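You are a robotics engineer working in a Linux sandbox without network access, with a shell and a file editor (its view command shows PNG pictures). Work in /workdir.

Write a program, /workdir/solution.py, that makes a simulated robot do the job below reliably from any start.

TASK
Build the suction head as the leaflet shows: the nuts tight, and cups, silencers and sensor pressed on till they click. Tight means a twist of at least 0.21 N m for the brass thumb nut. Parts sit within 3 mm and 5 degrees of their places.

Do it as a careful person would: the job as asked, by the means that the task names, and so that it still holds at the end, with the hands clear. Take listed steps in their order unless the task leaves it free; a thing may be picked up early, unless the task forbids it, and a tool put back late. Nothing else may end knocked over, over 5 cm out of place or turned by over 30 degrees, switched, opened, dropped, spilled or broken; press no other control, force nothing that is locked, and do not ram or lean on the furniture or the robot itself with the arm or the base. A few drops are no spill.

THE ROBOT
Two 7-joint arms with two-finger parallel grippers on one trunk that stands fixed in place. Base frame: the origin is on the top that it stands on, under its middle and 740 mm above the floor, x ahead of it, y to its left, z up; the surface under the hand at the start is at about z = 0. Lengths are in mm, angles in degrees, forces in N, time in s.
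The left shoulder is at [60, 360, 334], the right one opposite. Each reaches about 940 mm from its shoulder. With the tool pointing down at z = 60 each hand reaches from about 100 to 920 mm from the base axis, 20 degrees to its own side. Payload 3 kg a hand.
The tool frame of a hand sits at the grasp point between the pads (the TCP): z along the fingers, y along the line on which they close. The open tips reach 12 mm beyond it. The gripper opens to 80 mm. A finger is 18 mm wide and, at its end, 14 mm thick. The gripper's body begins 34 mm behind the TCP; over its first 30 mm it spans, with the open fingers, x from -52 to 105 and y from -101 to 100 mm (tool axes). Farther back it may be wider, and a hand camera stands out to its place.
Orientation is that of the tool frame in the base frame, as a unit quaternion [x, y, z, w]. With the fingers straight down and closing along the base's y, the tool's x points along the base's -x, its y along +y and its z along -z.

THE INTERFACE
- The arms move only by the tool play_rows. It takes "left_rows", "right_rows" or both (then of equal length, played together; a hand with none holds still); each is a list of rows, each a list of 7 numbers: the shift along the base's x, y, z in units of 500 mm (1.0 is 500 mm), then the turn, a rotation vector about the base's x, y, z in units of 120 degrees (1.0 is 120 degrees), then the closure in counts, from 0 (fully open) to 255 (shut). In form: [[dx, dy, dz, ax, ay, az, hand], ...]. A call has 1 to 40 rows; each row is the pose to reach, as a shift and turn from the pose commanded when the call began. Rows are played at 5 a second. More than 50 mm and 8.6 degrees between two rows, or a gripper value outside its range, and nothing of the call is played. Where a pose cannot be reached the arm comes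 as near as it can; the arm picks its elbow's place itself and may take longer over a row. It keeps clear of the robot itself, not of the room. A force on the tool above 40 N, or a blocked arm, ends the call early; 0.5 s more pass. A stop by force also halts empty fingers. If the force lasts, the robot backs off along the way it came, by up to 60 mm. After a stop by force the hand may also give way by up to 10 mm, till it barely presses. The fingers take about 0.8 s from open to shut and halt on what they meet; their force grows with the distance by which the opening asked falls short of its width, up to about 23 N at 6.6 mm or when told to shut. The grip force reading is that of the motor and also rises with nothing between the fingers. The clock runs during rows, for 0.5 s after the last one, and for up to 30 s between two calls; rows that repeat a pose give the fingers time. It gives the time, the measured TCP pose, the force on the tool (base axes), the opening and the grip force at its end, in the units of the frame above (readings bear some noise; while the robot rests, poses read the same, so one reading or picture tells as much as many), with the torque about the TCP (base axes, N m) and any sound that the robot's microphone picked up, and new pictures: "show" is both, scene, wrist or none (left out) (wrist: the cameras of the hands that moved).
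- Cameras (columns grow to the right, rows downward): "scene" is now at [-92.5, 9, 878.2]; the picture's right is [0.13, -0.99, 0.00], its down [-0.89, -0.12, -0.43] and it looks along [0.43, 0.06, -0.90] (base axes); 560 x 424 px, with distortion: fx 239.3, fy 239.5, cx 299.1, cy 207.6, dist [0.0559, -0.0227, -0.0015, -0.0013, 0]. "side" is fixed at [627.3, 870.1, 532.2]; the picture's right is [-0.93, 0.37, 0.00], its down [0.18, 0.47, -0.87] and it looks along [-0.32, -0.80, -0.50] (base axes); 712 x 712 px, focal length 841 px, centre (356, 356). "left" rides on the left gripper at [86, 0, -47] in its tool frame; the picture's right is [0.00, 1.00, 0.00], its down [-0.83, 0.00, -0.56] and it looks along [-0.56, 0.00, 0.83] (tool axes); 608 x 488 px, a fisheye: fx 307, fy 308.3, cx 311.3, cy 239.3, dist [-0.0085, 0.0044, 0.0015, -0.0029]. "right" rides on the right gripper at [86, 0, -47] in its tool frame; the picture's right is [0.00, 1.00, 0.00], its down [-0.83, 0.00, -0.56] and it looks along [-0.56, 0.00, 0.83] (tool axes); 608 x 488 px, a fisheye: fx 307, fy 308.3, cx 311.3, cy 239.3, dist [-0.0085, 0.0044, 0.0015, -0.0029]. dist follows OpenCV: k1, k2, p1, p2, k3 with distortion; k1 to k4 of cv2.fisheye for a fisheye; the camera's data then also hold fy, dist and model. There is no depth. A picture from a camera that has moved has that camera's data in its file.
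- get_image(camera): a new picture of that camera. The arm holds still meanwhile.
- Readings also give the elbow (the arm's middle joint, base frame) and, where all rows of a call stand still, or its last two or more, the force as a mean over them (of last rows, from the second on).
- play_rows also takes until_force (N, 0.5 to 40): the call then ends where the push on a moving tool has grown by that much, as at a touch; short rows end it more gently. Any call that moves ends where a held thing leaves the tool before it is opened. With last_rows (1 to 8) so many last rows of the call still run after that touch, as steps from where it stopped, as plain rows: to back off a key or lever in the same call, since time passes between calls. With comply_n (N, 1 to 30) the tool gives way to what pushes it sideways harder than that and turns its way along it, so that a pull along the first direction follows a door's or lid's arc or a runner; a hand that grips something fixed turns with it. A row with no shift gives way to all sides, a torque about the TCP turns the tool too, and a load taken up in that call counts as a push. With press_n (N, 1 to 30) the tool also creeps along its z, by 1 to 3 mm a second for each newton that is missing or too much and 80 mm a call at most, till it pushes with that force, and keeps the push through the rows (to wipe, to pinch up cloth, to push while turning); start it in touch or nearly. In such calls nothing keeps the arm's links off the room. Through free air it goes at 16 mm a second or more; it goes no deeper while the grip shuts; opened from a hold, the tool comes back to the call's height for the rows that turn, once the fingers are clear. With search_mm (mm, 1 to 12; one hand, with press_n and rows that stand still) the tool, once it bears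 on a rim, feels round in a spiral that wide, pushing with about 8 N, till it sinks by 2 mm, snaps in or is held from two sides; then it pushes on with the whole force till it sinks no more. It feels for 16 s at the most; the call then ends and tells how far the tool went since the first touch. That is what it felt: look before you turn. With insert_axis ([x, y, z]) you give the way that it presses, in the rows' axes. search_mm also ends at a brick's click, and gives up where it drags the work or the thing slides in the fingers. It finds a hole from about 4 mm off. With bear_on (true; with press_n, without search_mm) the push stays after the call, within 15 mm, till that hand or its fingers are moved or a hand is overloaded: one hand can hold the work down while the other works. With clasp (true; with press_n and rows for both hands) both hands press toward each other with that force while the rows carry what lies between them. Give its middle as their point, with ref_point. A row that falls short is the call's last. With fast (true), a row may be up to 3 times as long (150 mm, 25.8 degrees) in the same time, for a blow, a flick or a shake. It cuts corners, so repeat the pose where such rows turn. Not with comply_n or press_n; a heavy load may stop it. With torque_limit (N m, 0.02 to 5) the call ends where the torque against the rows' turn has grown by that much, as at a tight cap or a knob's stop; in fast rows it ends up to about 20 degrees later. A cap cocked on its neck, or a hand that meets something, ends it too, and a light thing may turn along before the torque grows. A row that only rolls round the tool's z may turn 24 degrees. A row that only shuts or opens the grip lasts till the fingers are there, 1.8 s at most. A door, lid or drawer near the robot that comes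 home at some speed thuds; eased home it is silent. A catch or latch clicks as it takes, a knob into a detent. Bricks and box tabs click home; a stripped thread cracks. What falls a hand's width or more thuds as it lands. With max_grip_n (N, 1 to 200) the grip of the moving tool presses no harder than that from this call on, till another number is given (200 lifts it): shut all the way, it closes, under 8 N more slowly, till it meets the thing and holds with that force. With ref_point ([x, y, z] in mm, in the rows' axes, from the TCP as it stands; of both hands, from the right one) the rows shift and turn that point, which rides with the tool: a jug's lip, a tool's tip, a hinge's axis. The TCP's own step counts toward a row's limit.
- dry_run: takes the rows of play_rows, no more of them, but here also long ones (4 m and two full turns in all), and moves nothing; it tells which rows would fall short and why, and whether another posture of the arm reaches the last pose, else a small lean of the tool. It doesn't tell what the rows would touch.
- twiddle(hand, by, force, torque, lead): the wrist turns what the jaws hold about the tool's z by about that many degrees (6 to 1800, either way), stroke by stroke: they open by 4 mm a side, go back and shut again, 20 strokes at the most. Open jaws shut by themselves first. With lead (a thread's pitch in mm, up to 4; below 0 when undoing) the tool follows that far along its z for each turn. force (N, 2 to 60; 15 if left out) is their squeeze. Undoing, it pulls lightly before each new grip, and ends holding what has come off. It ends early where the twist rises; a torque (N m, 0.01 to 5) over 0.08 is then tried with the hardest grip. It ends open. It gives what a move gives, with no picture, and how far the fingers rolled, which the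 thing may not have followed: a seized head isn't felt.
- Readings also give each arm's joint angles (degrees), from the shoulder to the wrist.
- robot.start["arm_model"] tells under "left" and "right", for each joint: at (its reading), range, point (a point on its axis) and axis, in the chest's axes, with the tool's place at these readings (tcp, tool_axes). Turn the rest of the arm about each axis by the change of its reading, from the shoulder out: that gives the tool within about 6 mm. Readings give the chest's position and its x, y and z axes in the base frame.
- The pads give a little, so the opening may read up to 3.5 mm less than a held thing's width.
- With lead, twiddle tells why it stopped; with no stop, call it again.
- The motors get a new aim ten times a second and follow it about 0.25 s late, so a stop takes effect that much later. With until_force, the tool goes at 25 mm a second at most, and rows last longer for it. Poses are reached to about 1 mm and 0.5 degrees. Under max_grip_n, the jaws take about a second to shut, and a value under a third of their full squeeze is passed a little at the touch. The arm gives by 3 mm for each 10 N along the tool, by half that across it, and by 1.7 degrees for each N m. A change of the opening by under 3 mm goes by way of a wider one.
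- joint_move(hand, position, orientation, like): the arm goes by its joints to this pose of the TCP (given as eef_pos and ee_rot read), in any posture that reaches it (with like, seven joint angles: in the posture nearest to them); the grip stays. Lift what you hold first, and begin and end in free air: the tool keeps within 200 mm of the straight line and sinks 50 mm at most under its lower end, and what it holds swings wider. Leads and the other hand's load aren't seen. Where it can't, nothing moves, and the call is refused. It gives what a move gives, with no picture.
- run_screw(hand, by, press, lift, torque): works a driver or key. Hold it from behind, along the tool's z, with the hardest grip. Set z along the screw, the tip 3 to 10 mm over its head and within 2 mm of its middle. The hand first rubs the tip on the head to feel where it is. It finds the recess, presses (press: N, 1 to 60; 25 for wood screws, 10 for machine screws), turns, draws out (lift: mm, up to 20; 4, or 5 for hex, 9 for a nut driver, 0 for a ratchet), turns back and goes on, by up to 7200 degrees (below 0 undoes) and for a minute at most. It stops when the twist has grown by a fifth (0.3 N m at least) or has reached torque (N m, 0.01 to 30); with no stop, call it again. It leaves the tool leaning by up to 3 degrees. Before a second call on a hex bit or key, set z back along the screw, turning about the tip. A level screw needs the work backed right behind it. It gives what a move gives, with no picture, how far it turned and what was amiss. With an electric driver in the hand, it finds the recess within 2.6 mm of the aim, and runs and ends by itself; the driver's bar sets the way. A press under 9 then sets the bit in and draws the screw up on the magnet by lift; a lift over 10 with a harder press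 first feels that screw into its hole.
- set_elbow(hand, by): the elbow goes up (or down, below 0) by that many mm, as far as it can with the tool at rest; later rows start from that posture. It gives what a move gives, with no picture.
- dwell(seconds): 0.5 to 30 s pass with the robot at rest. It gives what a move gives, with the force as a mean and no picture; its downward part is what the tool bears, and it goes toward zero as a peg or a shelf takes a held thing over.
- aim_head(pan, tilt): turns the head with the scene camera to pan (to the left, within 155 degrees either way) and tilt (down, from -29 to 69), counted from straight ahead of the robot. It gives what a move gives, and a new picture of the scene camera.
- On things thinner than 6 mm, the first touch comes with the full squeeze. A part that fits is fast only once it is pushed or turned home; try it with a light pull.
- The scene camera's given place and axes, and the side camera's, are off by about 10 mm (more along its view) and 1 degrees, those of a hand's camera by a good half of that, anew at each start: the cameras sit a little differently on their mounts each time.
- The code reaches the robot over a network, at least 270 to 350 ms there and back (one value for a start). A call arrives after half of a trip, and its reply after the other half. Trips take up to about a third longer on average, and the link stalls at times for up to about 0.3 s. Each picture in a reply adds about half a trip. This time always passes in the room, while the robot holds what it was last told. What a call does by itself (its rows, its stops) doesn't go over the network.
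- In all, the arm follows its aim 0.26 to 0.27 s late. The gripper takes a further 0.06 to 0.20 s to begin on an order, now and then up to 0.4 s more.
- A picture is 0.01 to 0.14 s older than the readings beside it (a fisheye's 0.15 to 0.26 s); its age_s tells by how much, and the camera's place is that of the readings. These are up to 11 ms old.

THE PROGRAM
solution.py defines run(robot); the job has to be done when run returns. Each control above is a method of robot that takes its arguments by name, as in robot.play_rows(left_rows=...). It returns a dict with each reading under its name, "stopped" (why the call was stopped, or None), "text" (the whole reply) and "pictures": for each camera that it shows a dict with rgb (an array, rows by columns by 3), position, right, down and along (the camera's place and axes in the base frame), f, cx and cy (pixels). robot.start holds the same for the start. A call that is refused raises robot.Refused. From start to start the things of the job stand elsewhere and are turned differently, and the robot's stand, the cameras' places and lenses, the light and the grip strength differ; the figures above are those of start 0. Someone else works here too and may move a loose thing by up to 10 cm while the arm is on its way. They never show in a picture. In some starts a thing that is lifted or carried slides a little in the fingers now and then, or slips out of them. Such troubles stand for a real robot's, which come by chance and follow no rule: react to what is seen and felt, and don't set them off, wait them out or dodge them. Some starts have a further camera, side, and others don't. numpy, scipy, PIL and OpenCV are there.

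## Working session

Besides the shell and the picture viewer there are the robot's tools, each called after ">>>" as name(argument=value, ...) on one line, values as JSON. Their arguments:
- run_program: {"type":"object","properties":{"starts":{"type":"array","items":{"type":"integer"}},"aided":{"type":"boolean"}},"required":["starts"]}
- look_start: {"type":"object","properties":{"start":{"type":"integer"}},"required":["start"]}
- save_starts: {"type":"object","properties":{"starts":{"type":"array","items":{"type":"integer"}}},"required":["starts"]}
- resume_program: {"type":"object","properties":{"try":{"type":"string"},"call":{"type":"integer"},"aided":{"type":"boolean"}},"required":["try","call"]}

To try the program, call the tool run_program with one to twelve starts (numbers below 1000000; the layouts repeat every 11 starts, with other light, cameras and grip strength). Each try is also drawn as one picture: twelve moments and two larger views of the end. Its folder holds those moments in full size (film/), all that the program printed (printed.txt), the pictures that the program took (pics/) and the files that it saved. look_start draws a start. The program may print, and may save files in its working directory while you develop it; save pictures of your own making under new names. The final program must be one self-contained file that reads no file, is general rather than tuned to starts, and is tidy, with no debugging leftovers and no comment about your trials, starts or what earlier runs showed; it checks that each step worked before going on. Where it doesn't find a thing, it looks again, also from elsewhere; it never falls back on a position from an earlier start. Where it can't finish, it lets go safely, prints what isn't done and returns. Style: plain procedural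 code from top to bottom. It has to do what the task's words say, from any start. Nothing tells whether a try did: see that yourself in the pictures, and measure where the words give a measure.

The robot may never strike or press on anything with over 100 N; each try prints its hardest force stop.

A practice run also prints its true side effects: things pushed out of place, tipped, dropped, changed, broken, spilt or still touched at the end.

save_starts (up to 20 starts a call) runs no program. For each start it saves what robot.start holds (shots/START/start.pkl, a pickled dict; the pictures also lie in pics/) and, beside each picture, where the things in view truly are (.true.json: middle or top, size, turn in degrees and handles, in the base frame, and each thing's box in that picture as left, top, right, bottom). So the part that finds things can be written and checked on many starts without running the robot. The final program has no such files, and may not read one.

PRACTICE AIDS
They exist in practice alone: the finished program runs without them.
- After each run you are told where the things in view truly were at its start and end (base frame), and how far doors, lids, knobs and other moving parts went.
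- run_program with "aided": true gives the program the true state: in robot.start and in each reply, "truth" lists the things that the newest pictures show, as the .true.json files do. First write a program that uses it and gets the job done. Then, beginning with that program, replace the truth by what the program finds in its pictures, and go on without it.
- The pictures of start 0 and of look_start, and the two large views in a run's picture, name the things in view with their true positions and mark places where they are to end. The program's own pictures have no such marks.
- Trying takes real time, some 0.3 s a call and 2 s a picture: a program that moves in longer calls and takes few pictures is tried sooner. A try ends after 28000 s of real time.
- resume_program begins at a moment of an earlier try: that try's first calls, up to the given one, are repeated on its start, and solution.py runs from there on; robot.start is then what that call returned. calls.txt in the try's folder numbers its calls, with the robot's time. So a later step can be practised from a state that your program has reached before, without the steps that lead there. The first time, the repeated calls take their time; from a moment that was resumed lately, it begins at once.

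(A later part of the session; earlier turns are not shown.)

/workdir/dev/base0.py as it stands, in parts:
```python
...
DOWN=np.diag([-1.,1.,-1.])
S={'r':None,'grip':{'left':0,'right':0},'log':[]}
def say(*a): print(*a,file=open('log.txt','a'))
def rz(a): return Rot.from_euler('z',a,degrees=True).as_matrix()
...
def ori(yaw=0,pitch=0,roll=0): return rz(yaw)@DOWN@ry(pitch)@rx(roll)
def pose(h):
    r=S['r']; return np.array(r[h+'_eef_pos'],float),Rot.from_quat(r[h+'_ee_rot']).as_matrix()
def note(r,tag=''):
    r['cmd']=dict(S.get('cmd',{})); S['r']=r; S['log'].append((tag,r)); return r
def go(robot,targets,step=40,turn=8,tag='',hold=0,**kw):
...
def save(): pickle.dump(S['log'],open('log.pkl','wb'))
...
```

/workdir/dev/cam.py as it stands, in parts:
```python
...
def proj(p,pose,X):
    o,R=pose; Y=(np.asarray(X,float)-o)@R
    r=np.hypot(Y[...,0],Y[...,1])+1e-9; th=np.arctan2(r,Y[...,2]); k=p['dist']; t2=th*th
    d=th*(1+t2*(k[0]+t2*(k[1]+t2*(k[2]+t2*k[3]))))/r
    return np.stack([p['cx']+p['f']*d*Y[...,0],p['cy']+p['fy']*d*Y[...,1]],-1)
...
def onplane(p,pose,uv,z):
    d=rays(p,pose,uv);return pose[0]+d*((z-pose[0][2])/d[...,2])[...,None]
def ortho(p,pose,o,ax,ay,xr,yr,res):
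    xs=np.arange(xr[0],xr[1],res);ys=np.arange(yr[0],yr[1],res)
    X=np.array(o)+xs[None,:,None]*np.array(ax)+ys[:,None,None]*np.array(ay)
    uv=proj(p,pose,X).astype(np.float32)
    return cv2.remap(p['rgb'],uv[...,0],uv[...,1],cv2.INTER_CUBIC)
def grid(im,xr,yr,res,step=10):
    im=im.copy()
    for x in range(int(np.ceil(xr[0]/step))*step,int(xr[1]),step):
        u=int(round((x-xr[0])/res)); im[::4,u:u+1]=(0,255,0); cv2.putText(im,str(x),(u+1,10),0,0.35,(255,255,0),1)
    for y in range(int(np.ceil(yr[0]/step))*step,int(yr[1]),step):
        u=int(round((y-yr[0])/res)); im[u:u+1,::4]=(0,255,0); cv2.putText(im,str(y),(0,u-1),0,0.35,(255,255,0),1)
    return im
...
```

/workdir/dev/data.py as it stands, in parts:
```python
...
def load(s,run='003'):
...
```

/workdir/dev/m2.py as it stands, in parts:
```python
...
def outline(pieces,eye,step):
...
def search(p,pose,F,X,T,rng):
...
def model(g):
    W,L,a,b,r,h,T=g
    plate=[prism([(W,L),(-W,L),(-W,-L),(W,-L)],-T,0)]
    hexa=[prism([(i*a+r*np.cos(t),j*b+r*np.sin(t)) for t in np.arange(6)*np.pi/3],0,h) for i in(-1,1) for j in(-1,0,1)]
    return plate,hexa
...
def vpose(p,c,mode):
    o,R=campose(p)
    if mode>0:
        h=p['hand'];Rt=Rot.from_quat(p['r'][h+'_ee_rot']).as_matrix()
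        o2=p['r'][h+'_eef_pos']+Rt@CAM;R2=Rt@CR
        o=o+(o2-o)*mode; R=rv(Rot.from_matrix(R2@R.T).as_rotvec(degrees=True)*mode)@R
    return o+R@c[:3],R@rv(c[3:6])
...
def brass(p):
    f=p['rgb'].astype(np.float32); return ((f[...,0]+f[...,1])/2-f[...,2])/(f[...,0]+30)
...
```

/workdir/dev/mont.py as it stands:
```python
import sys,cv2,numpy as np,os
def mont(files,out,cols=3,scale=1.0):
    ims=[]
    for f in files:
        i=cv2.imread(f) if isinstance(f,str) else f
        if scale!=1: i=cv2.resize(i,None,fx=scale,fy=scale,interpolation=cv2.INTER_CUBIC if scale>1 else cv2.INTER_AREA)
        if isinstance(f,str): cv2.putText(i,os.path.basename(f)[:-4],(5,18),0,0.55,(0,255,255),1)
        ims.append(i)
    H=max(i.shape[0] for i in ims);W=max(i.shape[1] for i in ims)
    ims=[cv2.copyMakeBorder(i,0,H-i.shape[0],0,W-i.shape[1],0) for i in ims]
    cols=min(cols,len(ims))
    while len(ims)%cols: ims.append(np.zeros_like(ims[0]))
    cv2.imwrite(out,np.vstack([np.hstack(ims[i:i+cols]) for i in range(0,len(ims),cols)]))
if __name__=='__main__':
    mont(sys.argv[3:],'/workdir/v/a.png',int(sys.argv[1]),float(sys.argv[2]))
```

View /workdir/v/a.png

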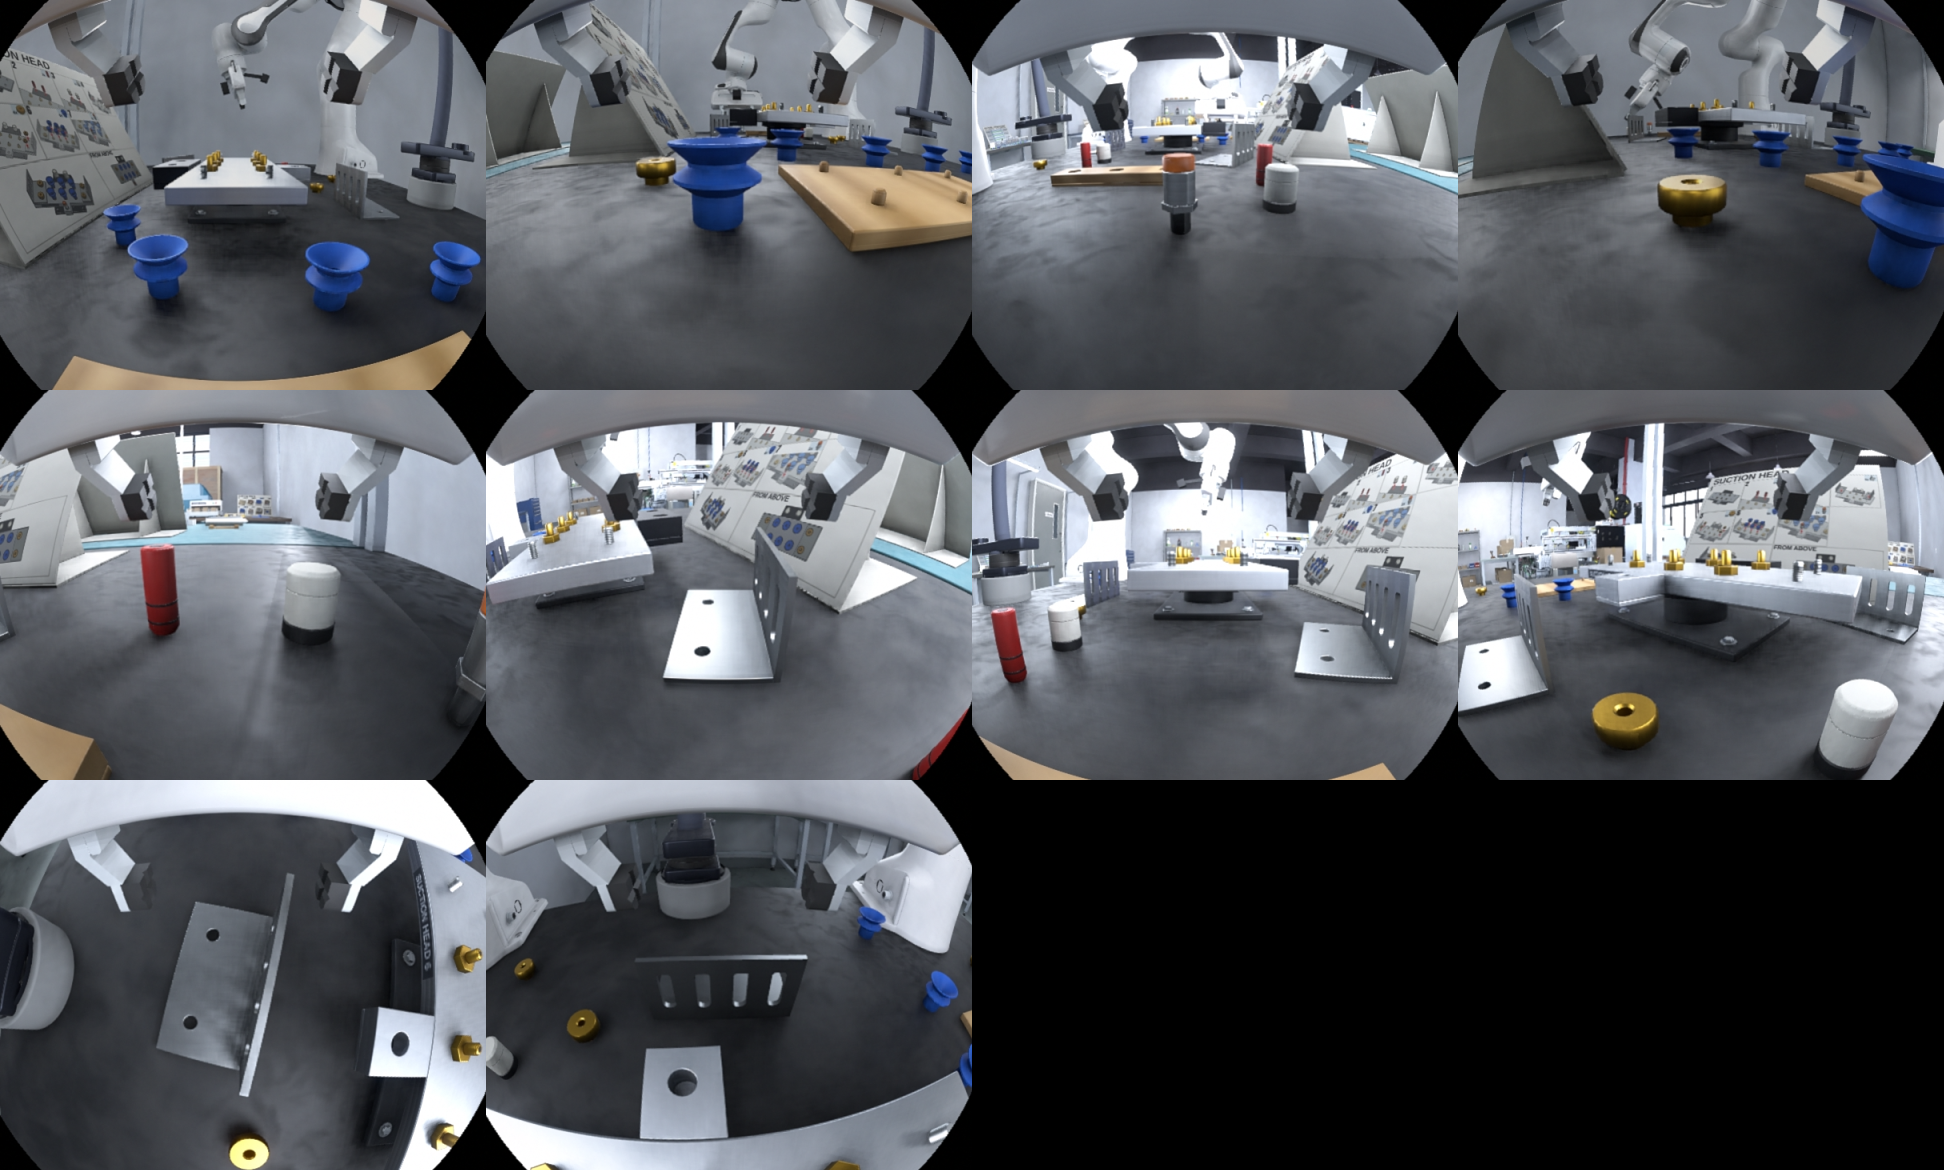

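```bash
cd /workdir/dev && cat > m4.py <<'EOF'
from m2 import *
TRUE={1:(365,200),2:(315,50),3:(365,0),4:(365,100),5:(365,0),6:(315,-100),7:(365,0),8:(365,-100),9:(365,-100),10:(365,-200),11:(365,0)}
g=np.array([60,157,32,58,9.4,6,0.5])
def fit(P,x,mode,fixscale=True,tags=None):
    x=np.r_[x[:16],1.];x[6]=x[12]=0
    C=lambda x,p:x[4:10] if p['hand']=='left' else x[10:16]
    prior=lambda x:np.r_[x[4:16]/np.tile([6,6,6,.6,.6,.6],2),(x[16]-1)*(1e4 if fixscale else 1)]*0.5
    for rng in(8,4,2.5,2):
        obs=[]
        for p in P:
            po=vpose(p,C(x,p),mode); eye=(po[0]-x[:3])@rz(x[3])
            for k,(pieces,F,step,thr) in enumerate(zip(model(g),(np.log(p['rgb'].mean(2).astype(np.float32)+30),brass(p)),(5,3),(0.05,0.04))):
                X,T=outline(pieces,eye,step)
                q,n,w=search(p,po,F,(X*x[16])@rz(x[3]).T+x[:3],T@rz(x[3]).T,rng); ok=w>thr
                if k==0: ok&=X[:,2]>-0.1
                obs.append((p,k,X[ok],q[ok],n[ok]))
        def res(x,split=False):
            o=[((proj(p,vpose(p,C(x,p),mode),(X*x[16])@rz(x[3]).T+x[:3])-q)*n).sum(1) for p,k,X,q,n in obs]
            return o if split else np.concatenate(o+[prior(x)])
        r=least_squares(res,x,loss='cauchy',f_scale=rng/4);x=r.x
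    o=res(x,True)
    return x,'mad %.3f %.3f'%(np.median(abs(np.concatenate(o[::2]))),np.median(abs(np.concatenate(o[1::2]))))
if __name__=='__main__':
    X=pickle.load(open('cal003.pkl','rb'));out={}
    for s in range(1,12):
        P,_=load(s);P=[p for p in P if p['tag'] in('c','s1','s3')]
        if s==3: P+=[p for p in load(3,'004')[0] if p['tag']=='n'][::5]
        for mode in(0,0.5,1):
            x,m=fit(P,X[s],mode,False); out[s,mode]=x
            print(s,mode,(x[:4]-np.r_[TRUE[s],0,0]).round(2),x[4:16].round(1),x[16].round(4),m)
    pickle.dump(out,open('cal003b.pkl','wb'))
EOF
python3 m4.py
```

```text
1 0 [ 0.32 -0.64 58.67 -0.04] [-6.4  0.1 18.1 -0.5  0.1 -0.2  1.6  7.4  7.6  0.6  0.1 -0.1] 1.0021 mad 0.326 0.420
1 0.5 [ 0.17 -0.47 58.98 -0.05] [-6.6 -0.  17.6 -0.5  0.1 -0.1  1.8  7.2  7.5  0.7  0.1 -0.2] 1.0025 mad 0.290 0.401
1 1 [ 0.05 -0.27 59.21 -0.06] [-6.8 -0.1 17.2 -0.5  0.1 -0.1  2.   7.   7.4  0.8  0.1 -0.2] 1.0029 mad 0.273 0.399
2 0 [ 0.25 -0.79 59.66 -0.02] [ 0.7  4.3 -1.3  0.  -1.  -0.4  3.6  3.4  0.4 -0.2  0.3  0.2] 0.9997 mad 0.231 0.431
2 0.5 [ 0.02 -0.49 59.37  0.  ] [ 0.3  4.1 -1.6 -0.  -0.9 -0.3  3.2  3.3  0.4 -0.2  0.3  0.2] 1.001 mad 0.216 0.391
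2 1 [-0.2  -0.18 59.17  0.04] [-0.1  4.  -1.9 -0.  -0.8 -0.3  2.8  3.3  0.3 -0.2  0.3  0.3] 1.0025 mad 0.232 0.391
3 0 [ 0.08  0.71 59.15  0.1 ] [ -3.3  -7.4   1.8  -0.4   0.6   0.1  -1.4  -1.1 -14.2  -0.5   0.3  -0. ] 0.9996 mad 0.329 0.494
3 0.5 [ 0.03  0.28 58.91  0.07] [ -3.   -7.2   2.   -0.4   0.6   0.2  -0.9  -0.6 -13.5  -0.4   0.2  -0.1] 0.9983 mad 0.345 0.462
3 1 [-0.01 -0.15 58.71  0.02] [ -2.7  -7.4   2.4  -0.4   0.5   0.2  -0.5  -0.1 -12.8  -0.2   0.1  -0.1] 0.9969 mad 0.349 0.454
4 0 [ 0.12  0.03 58.96 -0.06] [ 5.4 -5.  -6.9  0.   0.1  0.9 -4.2 -2.1  4.1  0.6  0.1 -0.3] 0.9992 mad 0.313 0.545
4 0.5 [ 0.13  0.03 58.88 -0.03] [ 5.3 -4.7 -7.3  0.1  0.1  0.8 -4.3 -2.3  4.   0.5  0.1 -0.4] 1.0003 mad 0.269 0.526
4 1 [ 0.16  0.01 58.97  0.01] [ 5.2 -4.3 -7.8  0.1  0.1  0.8 -4.5 -2.5  4.1  0.5  0.1 -0.4] 1.0005 mad 0.266 0.539
5 0 [-0.2   0.15 59.78 -0.02] [ 0.8 -5.3 -1.4 -0.7 -0.1  0.5  2.8 -5.7 -4.2  0.2  0.1  0. ] 1.0011 mad 0.295 0.418
5 0.5 [-0.14  0.14 59.46  0.03] [ 1.2 -5.2 -1.1 -0.7 -0.1  0.4  2.9 -5.6 -3.6  0.2  0.1 -0.1] 1.0008 mad 0.261 0.415
5 1 [-0.06  0.12 59.19  0.07] [ 1.6 -5.1 -1.1 -0.7 -0.2  0.4  2.9 -5.5 -3.2  0.2  0.1 -0.1] 1.0009 mad 0.253 0.419
6 0 [ 0.52 -0.64 59.23  0.03] [-2.5 -5.9 -2.1  0.5  0.3 -0.  -2.5 -2.8 11.  -0.3 -0.1  0.3] 1.0018 mad 0.270 0.407
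6 0.5 [ 0.34 -0.39 59.14 -0.01] [-2.3 -6.  -2.4  0.5  0.2 -0.  -2.9 -2.9 11.  -0.3 -0.1  0.4] 1.0028 mad 0.254 0.400
6 1 [ 0.15 -0.15 59.06 -0.07] [-2.2 -6.4 -2.8  0.4  0.2 -0.  -3.2 -2.9 10.9 -0.3 -0.1  0.4] 1.0043 mad 0.219 0.401
7 0 [ 0.39 -1.02 59.79 -0.04] [ 1.2  1.9 14.  -1.2 -0.2 -0.5  2.8  1.5 -0.9 -1.  -0.2 -0.1] 1.0067 mad 0.268 0.484
7 0.5 [ 0.19 -0.83 59.6  -0.03] [ 1.2  2.  14.5 -1.2 -0.2 -0.5  2.3  1.3  0.1 -1.  -0.2 -0.1] 1.0047 mad 0.255 0.467
7 1 [-0.   -0.64 59.37 -0.01] [ 1.1  2.1 15.  -1.2 -0.2 -0.5  1.9  1.1  1.1 -1.  -0.1 -0.1] 1.0027 mad 0.252 0.459
8 0 [ 0.6  -0.61 58.68  0.01] [-1.4 -8.  -2.1 -0.8 -0.4  0.6  3.8 -5.2  7.3 -0.9  0.2 -0.1] 0.9941 mad 0.276 0.425
8 0.5 [ 0.22 -0.45 58.41 -0.  ] [-1.3 -8.  -2.6 -0.8 -0.4  0.7  3.9 -4.7  7.3 -0.8  0.1 -0.1] 0.996 mad 0.267 0.411
8 1 [-0.16 -0.29 58.12 -0.01] [-1.1 -8.1 -3.1 -0.8 -0.4  0.7  4.  -4.2  7.3 -0.7  0.1 -0.1] 0.9978 mad 0.262 0.405
9 0 [-1.02  0.23 59.28 -0.06] [-5.9 -2.7 13.9 -0.6 -0.2 -0.4 -6.5  4.4  2.9 -0.5  0.2 -0.1] 0.9946 mad 0.248 0.430
9 0.5 [-0.58 -0.09 59.19 -0.07] [-5.5 -2.5 13.9 -0.5 -0.2 -0.4 -6.8  4.6  3.2 -0.4  0.3 -0.1] 0.9944 mad 0.231 0.405
9 1 [-0.14 -0.41 59.13 -0.07] [-5.2 -2.3 13.7 -0.5 -0.3 -0.4 -7.   4.9  3.5 -0.3  0.3 -0. ] 0.9945 mad 0.219 0.387
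10 0 [-0.23 -0.87 59.04  0.02] [-4.3 -0.3 -1.2 -0.8  0.3  0.3  1.6 -1.7  5.4 -0.3 -0.3 -0.2] 1.0105 mad 0.327 0.483
10 0.5 [-0.09 -0.61 58.78  0.01] [-4.8  0.5 -1.4 -0.7  0.4  0.3  1.  -2.1  5.4 -0.4 -0.2 -0.2] 1.0119 mad 0.269 0.456
10 1 [ 0.04 -0.42 58.5  -0.04] [-5.3  1.  -1.7 -0.5  0.5  0.4  0.4 -2.6  5.4 -0.5 -0.2 -0.2] 1.0133 mad 0.285 0.453
11 0 [ 0.88  0.12 59.77 -0.15] [-0.6  2.4  5.1  0.1 -0.2  0.4 -5.8  4.9  1.6  0.1  0.4 -0.4] 1.002 mad 0.294 0.467
11 0.5 [ 0.42 -0.1  59.42 -0.13] [-0.7  2.5  5.3  0.1 -0.2  0.4 -5.8  4.9  2.3  0.1  0.4 -0.4] 1.0013 mad 0.283 0.440
11 1 [ 0.05 -0.35 59.31 -0.09] [-0.9  2.7  4.9  0.1 -0.1  0.5 -5.8  4.7  2.5  0.   0.4 -0.4] 1.0019 mad 0.290 0.438
```

```bash
cd /workdir/dev && cat > m5.py <<'EOF'
from m4 import *
def PP(p,c): 
    q=dict(p);q['f']=p['f']*(1+c[6]/100);q['fy']=p['fy']*(1+c[6]/100);q['cx']=p['cx']+c[7];q['cy']=p['cy']+c[8];q['dist']=p['dist']+np.r_[c[9]/100,0,0,0];return q,vpose(p,c,1)
def fit2(P,x,sig):
    x=np.r_[x[:4],x[4:10],0,0,0,0,x[10:16],0,0,0,0,1,1,0]
    C=lambda x,p:x[4:14] if p['hand']=='left' else x[14:24]
    prior=lambda x:np.r_[x[4:24]/np.tile([6,6,9,.6,.6,.6]+sig,2)]*0.5
    sc=lambda x,k:np.r_[x[24:26],1] if k==0 else 1
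    for rng in(3,2.5,2):
        obs=[]
        for p in P:
            pp,po=PP(p,C(x,p)); eye=(po[0]-x[:3])@rz(x[3])
            for k,(pieces,F,step,thr) in enumerate(zip(model(g),(p['rgb'].mean(2).astype(np.float32),brass(p)*(p['rgb'][...,0].astype(np.float32)+30)),(5,3),(5,4))):
                X,T=outline(pieces,eye,step)
                q,n,w=search(pp,po,F,(X*sc(x,k))@rz(x[3]).T+x[:3],T@rz(x[3]).T,rng); ok=w>thr
                if k==0: ok&=X[:,2]>-0.1
                obs.append((p,k,X[ok],q[ok],n[ok]))
        def res(x,split=False):
            o=[((proj(*PP(p,C(x,p)),(X*sc(x,k))@rz(x[3]).T+x[:3])-q)*n).sum(1)+k*x[26] for p,k,X,q,n in obs]
            return o if split else np.concatenate(o+[prior(x)])
        r=least_squares(res,x,loss='cauchy',f_scale=rng/4);x=r.x
    o=res(x,True)
    return x,'mad %.3f %.3f'%(np.median(abs(np.concatenate(o[::2]))),np.median(abs(np.concatenate(o[1::2]))))
if __name__=='__main__':
    X=pickle.load(open('cal003b.pkl','rb'));out={}
    for s in range(1,12):
        P,_=load(s);P=[p for p in P if p['tag'] in('c','s1','s3')]
        if s==3: P+=[p for p in load(3,'004')[0] if p['tag']=='n'][::5]
        for sig in([1,.001,.001,.001],[1,3,3,1]):
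            x,m=fit2(P,X[s,1],sig); out[s]=x
            print(s,(x[:4]-np.r_[TRUE[s],0,0]).round(2),x[[6,16]].round(1),x[10:14].round(1),x[20:24].round(1),(x[24:26]*[60,157]).round(2),m)
    pickle.dump(out,open('cal003c.pkl','wb'))
EOF
python3 m5.py
```

```text
1 [-0.04 -0.13 59.98 -0.04] [18.1 10. ] [ 0. -0. -0. -0.] [-0.5  0.   0.   0. ] [ 59.36 156.64] mad 0.252 0.358
1 [ 0.   -0.12 59.68 -0.08] [17.4  9. ] [ 0.6 -1.3 -1.4 -1.5] [-0.1  0.8  0.6 -0.4] [ 59.42 157.15] mad 0.233 0.346
2 [-0.29 -0.08 60.01  0.03] [0.8 3.5] [-0.7 -0.  -0.   0. ] [-0.7 -0.  -0.   0. ] [ 59.37 156.64] mad 0.210 0.336
2 [-0.29 -0.07 60.13  0.03] [1.3 4.8] [-0.9 -1.2 -1.1  0.1] [-1.3  0.3 -1.5  0.4] [ 59.36 156.57] mad 0.202 0.334
3 [ 0.1  -0.15 59.75 -0.04] [  2.2 -12.2] [ 0.3 -0.  -0.  -0. ] [-0.1 -0.   0.   0. ] [ 58.83 156.01] mad 0.274 0.326
3 [ 0.09 -0.15 59.65 -0.11] [  2.2 -11. ] [ 0.4 -2.  -1.  -0.4] [-0.5 -2.9  0.7  0.4] [ 58.81 156.01] mad 0.260 0.327
4 [ 0.15 -0.09 59.66  0.05] [-9.2  6.3] [ 0.8 -0.  -0.  -0. ] [-0.4 -0.  -0.   0. ] [ 59.17 156.22] mad 0.279 0.338
4 [ 0.15 -0.09 59.81  0.04] [-9.5  8.9] [ 0.9 -3.9 -1.  -0.3] [-1.6 -4.5 -1.   1.3] [ 59.14 156.08] mad 0.258 0.331
5 [-0.04  0.14 59.42  0.07] [-1.3 -2.7] [ 0.  0. -0. -0.] [-0.1 -0.  -0.  -0. ] [ 59.77 156.72] mad 0.234 0.293
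5 [-0.03  0.14 59.27  0.09] [-1.5 -3.1] [ 0.2  1.6 -1.1 -0.1] [ 0.2 -2.7 -2.  -0.3] [ 59.77 156.79] mad 0.206 0.294
6 [ 0.14 -0.11 59.61 -0.07] [-0.8 13.6] [-0.4  0.  -0.  -0. ] [-0.6 -0.  -0.   0. ] [ 59.69 156.74] mad 0.240 0.334
6 [ 0.14 -0.11 59.58 -0.08] [-1.6 14.3] [-0.1  0.4 -1.1 -0.3] [-1.  -0.6 -2.1  0.4] [ 59.68 156.69] mad 0.235 0.332
7 [-0.06 -0.45 59.77  0.05] [16.8  0.5] [-0.5 -0.   0.  -0. ] [ 0.4 -0.  -0.   0. ] [ 59.68 156.63] mad 0.256 0.376
7 [-0.05 -0.44 59.72  0.02] [15.7  1.4] [ 0.2 -3.7  0.7 -0.7] [-0.  -2.5 -0.2  0.6] [ 59.67 156.62] mad 0.239 0.380
8 [-0.15 -0.17 58.87 -0.02] [-1.9  8.8] [-0.5 -0.  -0.   0. ] [-0.6 -0.  -0.   0. ] [ 59.44 156.74] mad 0.219 0.343
8 [-0.14 -0.19 58.96 -0.  ] [0.6 9. ] [-1.6 -2.3 -1.5  0.9] [-0.7 -0.6 -2.5  0.2] [ 59.47 156.75] mad 0.203 0.336
9 [-0.11 -0.32 60.2  -0.09] [14.4  2.9] [-0.5 -0.  -0.  -0. ] [-0. -0. -0.  0.] [ 59.25 156.02] mad 0.235 0.328
9 [-0.11 -0.34 60.12 -0.11] [15.1  3.9] [-0.8 -1.2 -1.6  0.2] [-0.4 -0.2 -2.6  0.3] [ 59.25 156.07] mad 0.250 0.324
10 [-0.19 -0.27 59.13 -0.07] [1.1 9.7] [ 0.1 -0.   0.   0. ] [-0.6 -0.  -0.   0. ] [ 59.59 156.98] mad 0.310 0.372
10 [-0.2  -0.29 59.34 -0.  ] [ 3.8 10.4] [-1.1 -3.6  1.1  1. ] [-1.   0.  -7.6  0.5] [ 59.6  156.89] mad 0.266 0.349
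11 [-0.01 -0.27 60.07 -0.13] [4.9 5.2] [ 0.1 -0.   0.   0. ] [-0.8 -0.  -0.   0. ] [ 59.49 156.78] mad 0.260 0.381
11 [-0.02 -0.27 60.09 -0.12] [5.7 5.3] [-0.2 -1.9  0.3  0.3] [-0.9 -4.4 -1.2  0.2] [ 59.49 156.71] mad 0.249 0.383
```

```bash
cd /workdir/dev && cat > m6.py <<'EOF'
from m5 import *
from mont import mont
X=pickle.load(open('cal003b.pkl','rb'))
P,_=load(3);P=[p for p in P if p['tag'] in('c','s1','s3')]+[p for p in load(3,'004')[0] if p['tag']=='n'][::5]
x,m=fit2(P,X[3,1],[.001]*4); print(x); np.save('x3.npy',x)
P=[p for p in load(3,'004')[0] if p['tag']=='low']
def V(i): 
    p=P[i];return PP(p,x[4:14] if p['hand']=='left' else x[14:24])
def side(i,xy,w=25,h=(-56,6),res=0.1):
    p,po=V(i);d=np.r_[xy,0]-po[0];el=np.degrees(np.arctan2(-d[2],np.hypot(*d[:2])));print(i,po[0],el);d[2]=0;d/=np.linalg.norm(d)
    im=ortho(p,po,np.r_[xy,0],[d[1],-d[0],0],[0,0,-1],(-w,w),h,res)
    return grid((255*(im/255.)**0.7).astype(np.uint8),(-w,w),h,res,5)[...,::-1]
p,po=V(2); print(onplane(p,po,[608-1-(1181-972)/0.8,488-1-232/0.8],0))
mont([side(1,(482,387)),side(3,(527,320)),side(4,(495,-329)),side(4,(492,-400)),side(2,onplane(p,po,[608-1-(1181-972)/0.8,488-1-231/0.8],0)[:2])],'/workdir/v/a.png',3)
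EOF
python3 m6.py
```

```text
[365.099  -0.153  59.878  -0.017  -2.523  -8.572   2.757  -0.718   0.54    0.272   0.     -0.     -0.     -0.     -0.866  -0.281 -12.598  -0.281   0.187  -0.085  -0.     -0.      0.      0.
   0.981   0.994  -0.566]
[ 422.2   -442.206    0.   ]
1 [479.471 481.741  39.186] 22.46343225809582
3 [558.246 410.373  38.52 ] 21.941331525567502
4 [ 388.111 -364.753   56.498] 26.62302103178524
4 [ 388.111 -364.753   56.498] 27.248220236237653
2 [ 438.077 -572.106   61.711] 25.014717666968593
```

View /workdir/v/a.png

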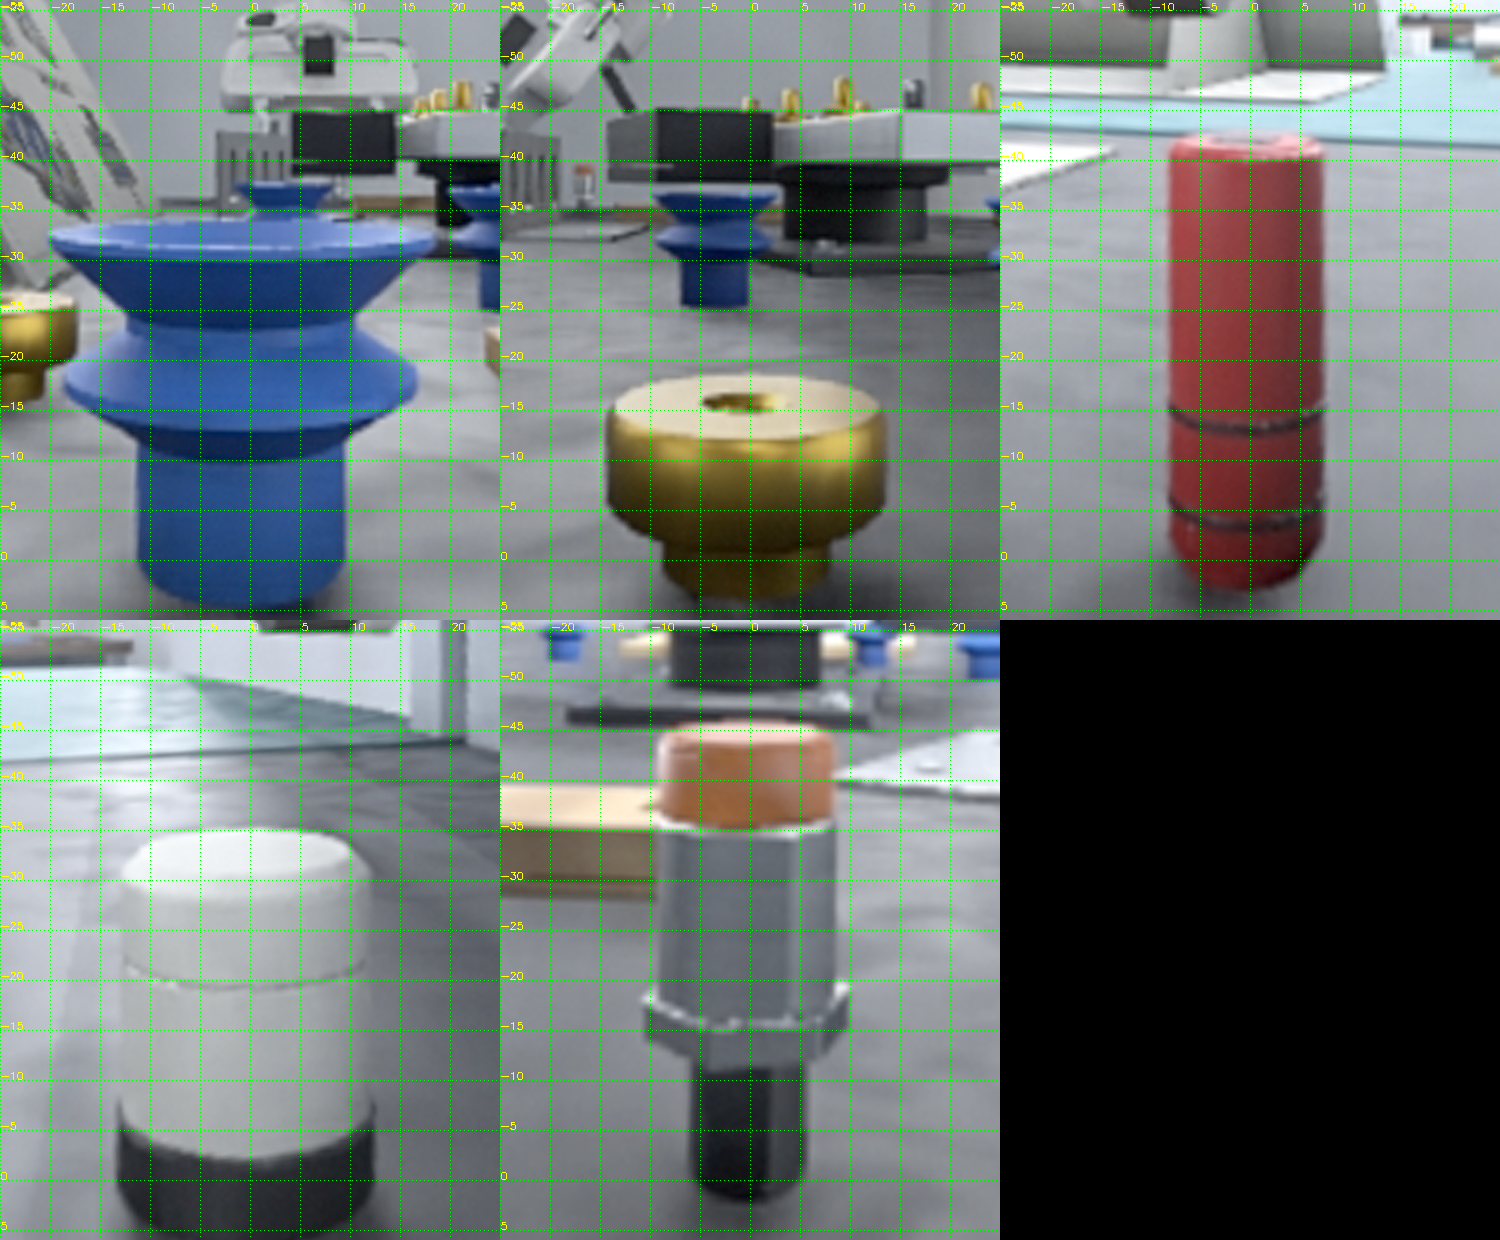

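```bash
cd /workdir/dev && cat > m7.py <<'EOF'
from m5 import *
from mont import mont
x=np.load('x3.npy')
P=[p for p in load(3,'004')[0] if p['tag']=='low']
def V(p): return PP(p,x[4:14] if p['hand']=='left' else x[14:24])
def pl(p,o,ax,ay,xr,yr,res=0.2,step=10):
    im=ortho(*V(p),o,ax,ay,xr,yr,res)
    return grid((255*(im/255.)**0.7).astype(np.uint8),xr,yr,res,step)[...,::-1]
if __name__=='__main__':
    R=rz(-3);R2=rz(-24)
    mont([pl(P[8],[172,25,3],R[:,1],R[:,0],(-70,70),(-40,40)),
      pl(P[9],np.r_[172,25,0]+32*R[:,0],R[:,1],[0,0,-1],(-70,70),(-70,10)),
      pl(P[5],np.r_[467,-173,0]-56*R2[:,1],R2[:,0],[0,0,-1],(-70,70),(-70,10)),
      pl(P[6],[365,-116,0],[1,0,0],[0,0,-1],(-70,70),(-95,-15)),
      pl(P[6],[365,-58,0],[1,0,0],[0,0,-1],(-10,130),(-90,10)),
      pl(P[7],[365-32,0,0],[0,-1,0],[0,0,-1],(-10,130),(-90,10))],'/workdir/v/a.png',2)
EOF
python3 m7.py
```

```text
(no output)
```

View /workdir/v/a.png

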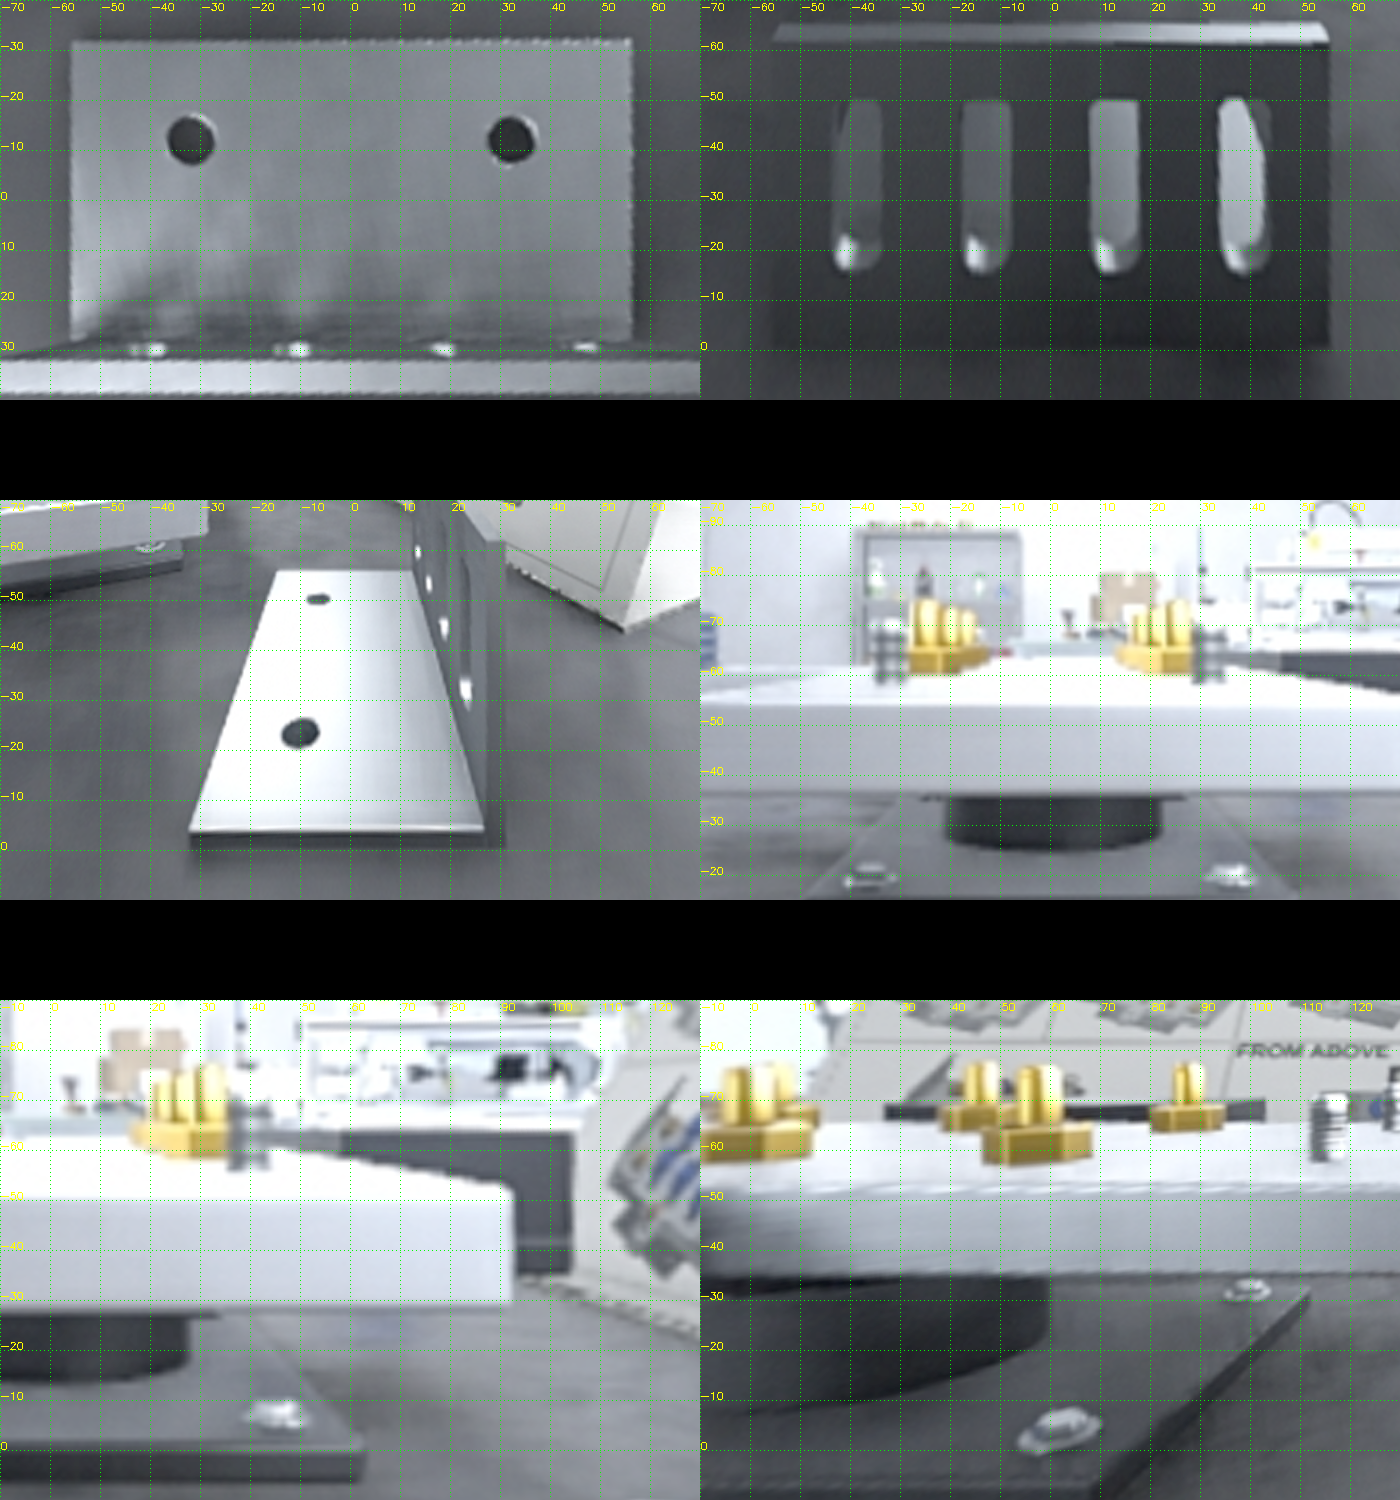

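```bash
cd /workdir/dev && cat > m8.py <<'EOF'
from m7 import *
Q=[p for p in load(3)[0] if p['tag']=='c']+[p for p in load(3,'004')[0] if p['tag']=='n'][:1]+[P[8],P[9]]
M=np.array([365,0,0.])
def circ(c,r0,sign,views):
    y=np.r_[c,r0];t=np.linspace(0,2*np.pi,24,endpoint=False);U=np.c_[np.cos(t),np.sin(t),0*t];T=np.c_[np.sin(t),-np.cos(t),0*t]
    for rng in(4,2,2):
        obs=[]
        for p in views:
            q,n,w=search(*V(p),sign*np.log(p['rgb'].mean(2).astype(np.float32)+20),y[:3]+M+U*y[3],T,rng);ok=w>0.04;obs.append((p,U[ok],q[ok],n[ok]))
        r=least_squares(lambda y:np.concatenate([((proj(*V(p),y[:3]+M+u*y[3])-q)*n).sum(1) for p,u,q,n in obs]),y,loss='cauchy',f_scale=.5);y=r.x
    print(y,len(r.fun),np.median(abs(r.fun)))
circ([88,30,63],8,-1,Q[:9]);circ([88,-30,63],8,-1,Q[:9]);circ([-84,0,58],6,-1,Q)
A=load(3)[0]
a=pl(A[2],[0,0,0],[0,1,0],[1,0,0],(-150,550),(-80,700),1,50)
b=pl(A[3],[0,0,0],[0,1,0],[1,0,0],(-550,150),(-80,700),1,50)
c=pl(P[2],[0,-160,0],[1,0,0],[0,0,-1],(400,1100),(-350,50),1,50)
d=pl(P[2],[0,0,0],[1,0,0],[0,0,-1],(-200,500),(-350,50),1,50)
cv2.imwrite('/workdir/v/a.png',np.vstack([np.hstack([b,a]),np.hstack([d,c])]))
EOF
python3 m8.py
```

```text
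[87.941 29.633 64.325  8.093] 216 0.22975243764589043
[ 87.75  -30.212  64.49    8.131] 216 0.21560658222498819
[-85.837   0.01   57.43    6.223] 264 0.25535912468884225
```

View /workdir/v/a.png

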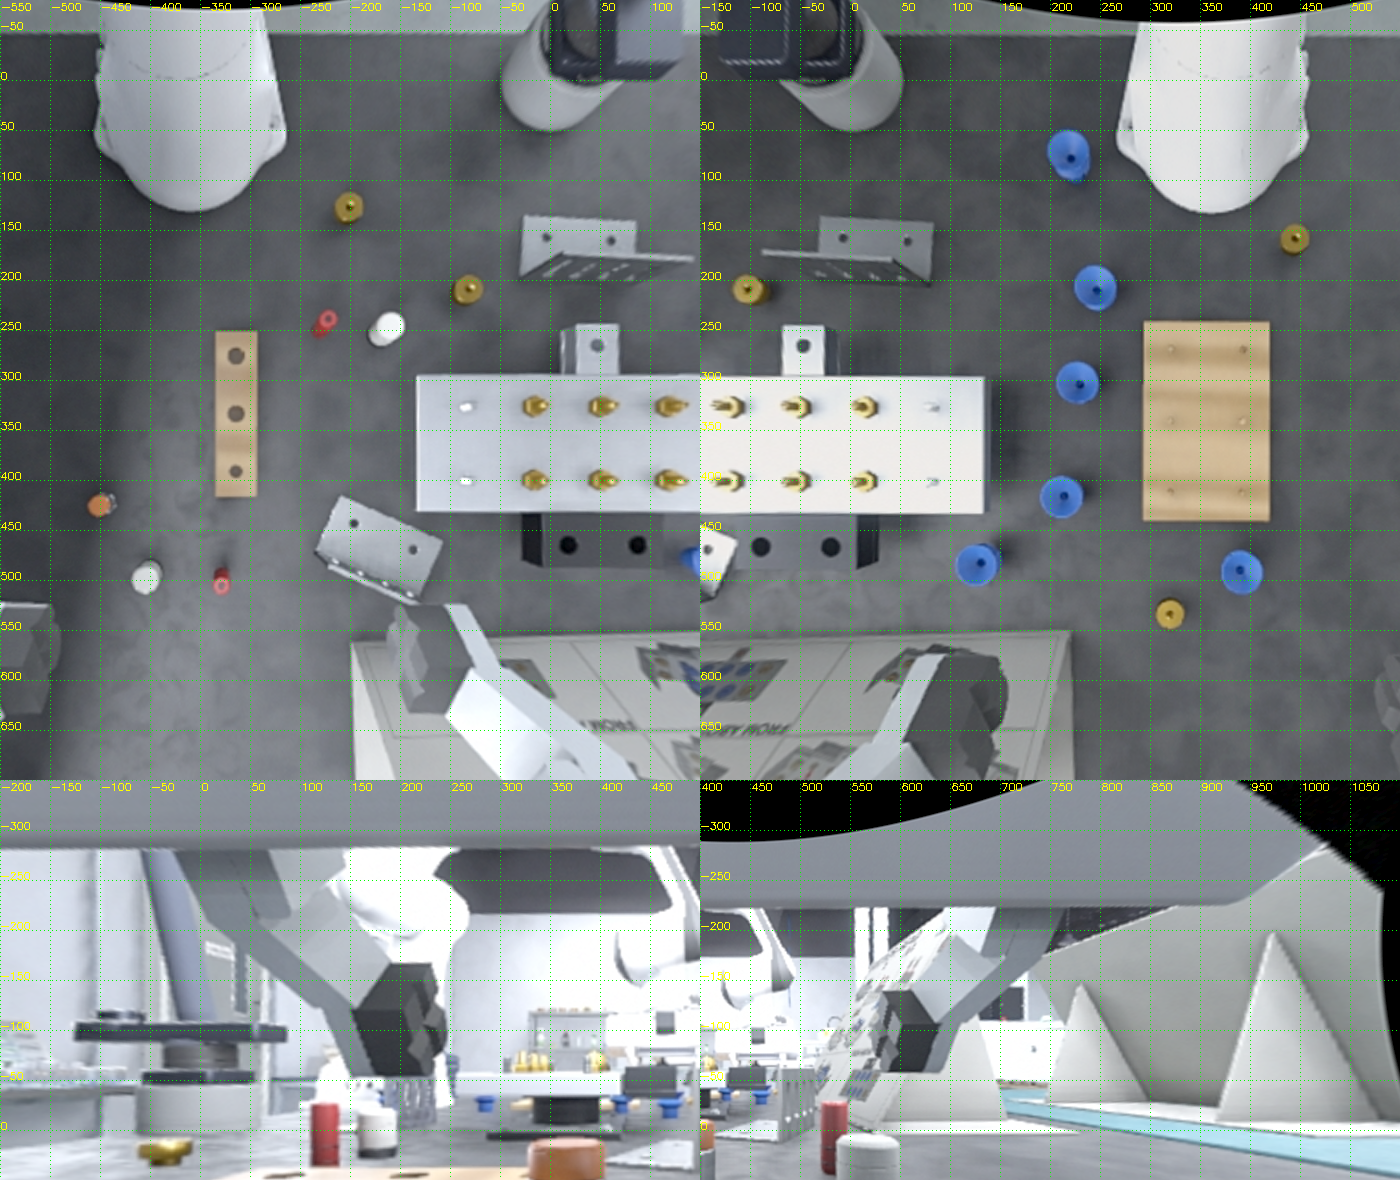

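```bash
cd /workdir && cat >> dev/base0.py <<'EOF'
SKIP=('time_s','chest','head','left_','right_','left joints','right joints')
def brief(r,h,tag):
    extra=[l for l in r['text'].split('\n') if not l.startswith(SKIP) or 'sound' in l]
    R=pose(h)[1]
    say(tag,'t',r['time_s'],r[h+'_eef_pos'],np.round(Rot.from_matrix(R@DOWN.T).as_rotvec(degrees=True),1),'F',r[h+'_ft_force'],'M',r[h+'_moment'],'op',r[h+'_opening'],r[h+'_finger_force'],'|',r['stopped'],extra)
def mv(robot,h,p,R=None,w=None,tag='',**kw):
    if w is not None: S['grip'][h]=int(round(255*(1-w/80)))
    c=S['cmd'].get(h) or pose(h)
    global say
    s0=say; say=lambda *a:0
    r=go(robot,{h:(c[0] if p is None else p,c[1] if R is None else R)},tag=tag,**kw); say=s0
    if r['stopped'] or 'press_n' in kw: S['cmd'][h]=pose(h)
    brief(r,h,tag); return r
def tw(robot,h,**kw):
    r=note(robot.twiddle(hand=h,**kw),'tw'); S['cmd'][h]=pose(h); S['grip'][h]=int(round(255*(1-r[h+'_opening']/80))); brief(r,h,'tw %s'%kw); return r
def pick(robot,h,xy,z,R,w,tag):
    mv(robot,h,(*xy,150),R,w,tag+' above'); mv(robot,h,(*xy,z+45),tag='pre',hold=2,show='wrist'); mv(robot,h,(*xy,z),step=12,tag='down'); mv(robot,h,None,w=0,hold=2,tag='shut'); mv(robot,h,(*xy,170),step=25,tag='lift',hold=2,show='wrist')
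EOF
cat dev/base0.py > solution.py; cat >> solution.py <<'EOF'
def run(robot):
    note(dict(robot.start),'start')
    try:
        go(robot,{'left':((400,400,200),ori(0)),'right':((400,-400,200),ori(0))},tag='x')
        h='right'
        def put(xy,z0,R,w,press=15):
            mv(robot,h,(*xy,170),R,tag='over'); mv(robot,h,(*xy,z0+5),step=20,hold=2,tag='hover',show='wrist')
            mv(robot,h,(*xy,z0-30),step=3,until_force=5,tag='touch')
            mv(robot,h,None,press_n=press,search_mm=4,hold=9,tag='search',show='wrist')
            mv(robot,h,None,press_n=28,hold=7,tag='press')
            mv(robot,h,None,w=w,hold=1,tag='open'); mv(robot,h,(*xy,z0+25),step=15,tag='up',hold=2,show='wrist'); mv(robot,h,(*xy,180),tag='up')
        pick(robot,h,(495,-329),42,ori(0),40,'CART'); put((453,-30),64+42,ori(0),40)
        pick(robot,h,(492,-400),25,ori(0),46,'SIL'); put((453,-30),80+25,ori(0),46)
        c=np.array([467,-173,0])+rz(-24)@[30,0,0]
        pick(robot,h,c[:2],55,ori(66),30,'PLATE'); put((365,-158),73+55,ori(0),30)
        pick(robot,h,(214,-90),20,ori(90),48,'NUT')
        xy=(333,-116)
        mv(robot,h,(*xy,170),ori(90),tag='over'); mv(robot,h,(*xy,98),step=20,hold=2,tag='hover',show='wrist')
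        mv(robot,h,(*xy,80),step=2,until_force=4,tag='touch')
        mv(robot,h,None,press_n=6,search_mm=3,hold=9,tag='search',show='wrist')
        mv(robot,h,None,ori(60),press_n=5,tag='turn',show='wrist')
        mv(robot,h,None,w=44,hold=1,tag='open',show='wrist')
        mv(robot,h,pose(h)[0]+[0,0,3],ori(90),tag='up')
        tw(robot,h,by=360,lead=2,torque=0.25)
        mv(robot,h,None,tag='see',show='wrist')
        tw(robot,h,by=360,lead=2,torque=0.25)
        mv(robot,h,None,tag='see',show='wrist')
        mv(robot,h,(*xy,180),tag='up')
        pick(robot,h,(422.5,-445),33,ori(0),40,'SENSOR'); put((279,0),58+33,ori(0),40)
        mv(robot,h,(400,-400,200),tag='away')
        h='left'
        pick(robot,h,(482,387),26,ori(0),56,'CUP'); put((397,58),77+26,ori(-45),50)
    finally: save()
EOF
```

```text
(no output)
```

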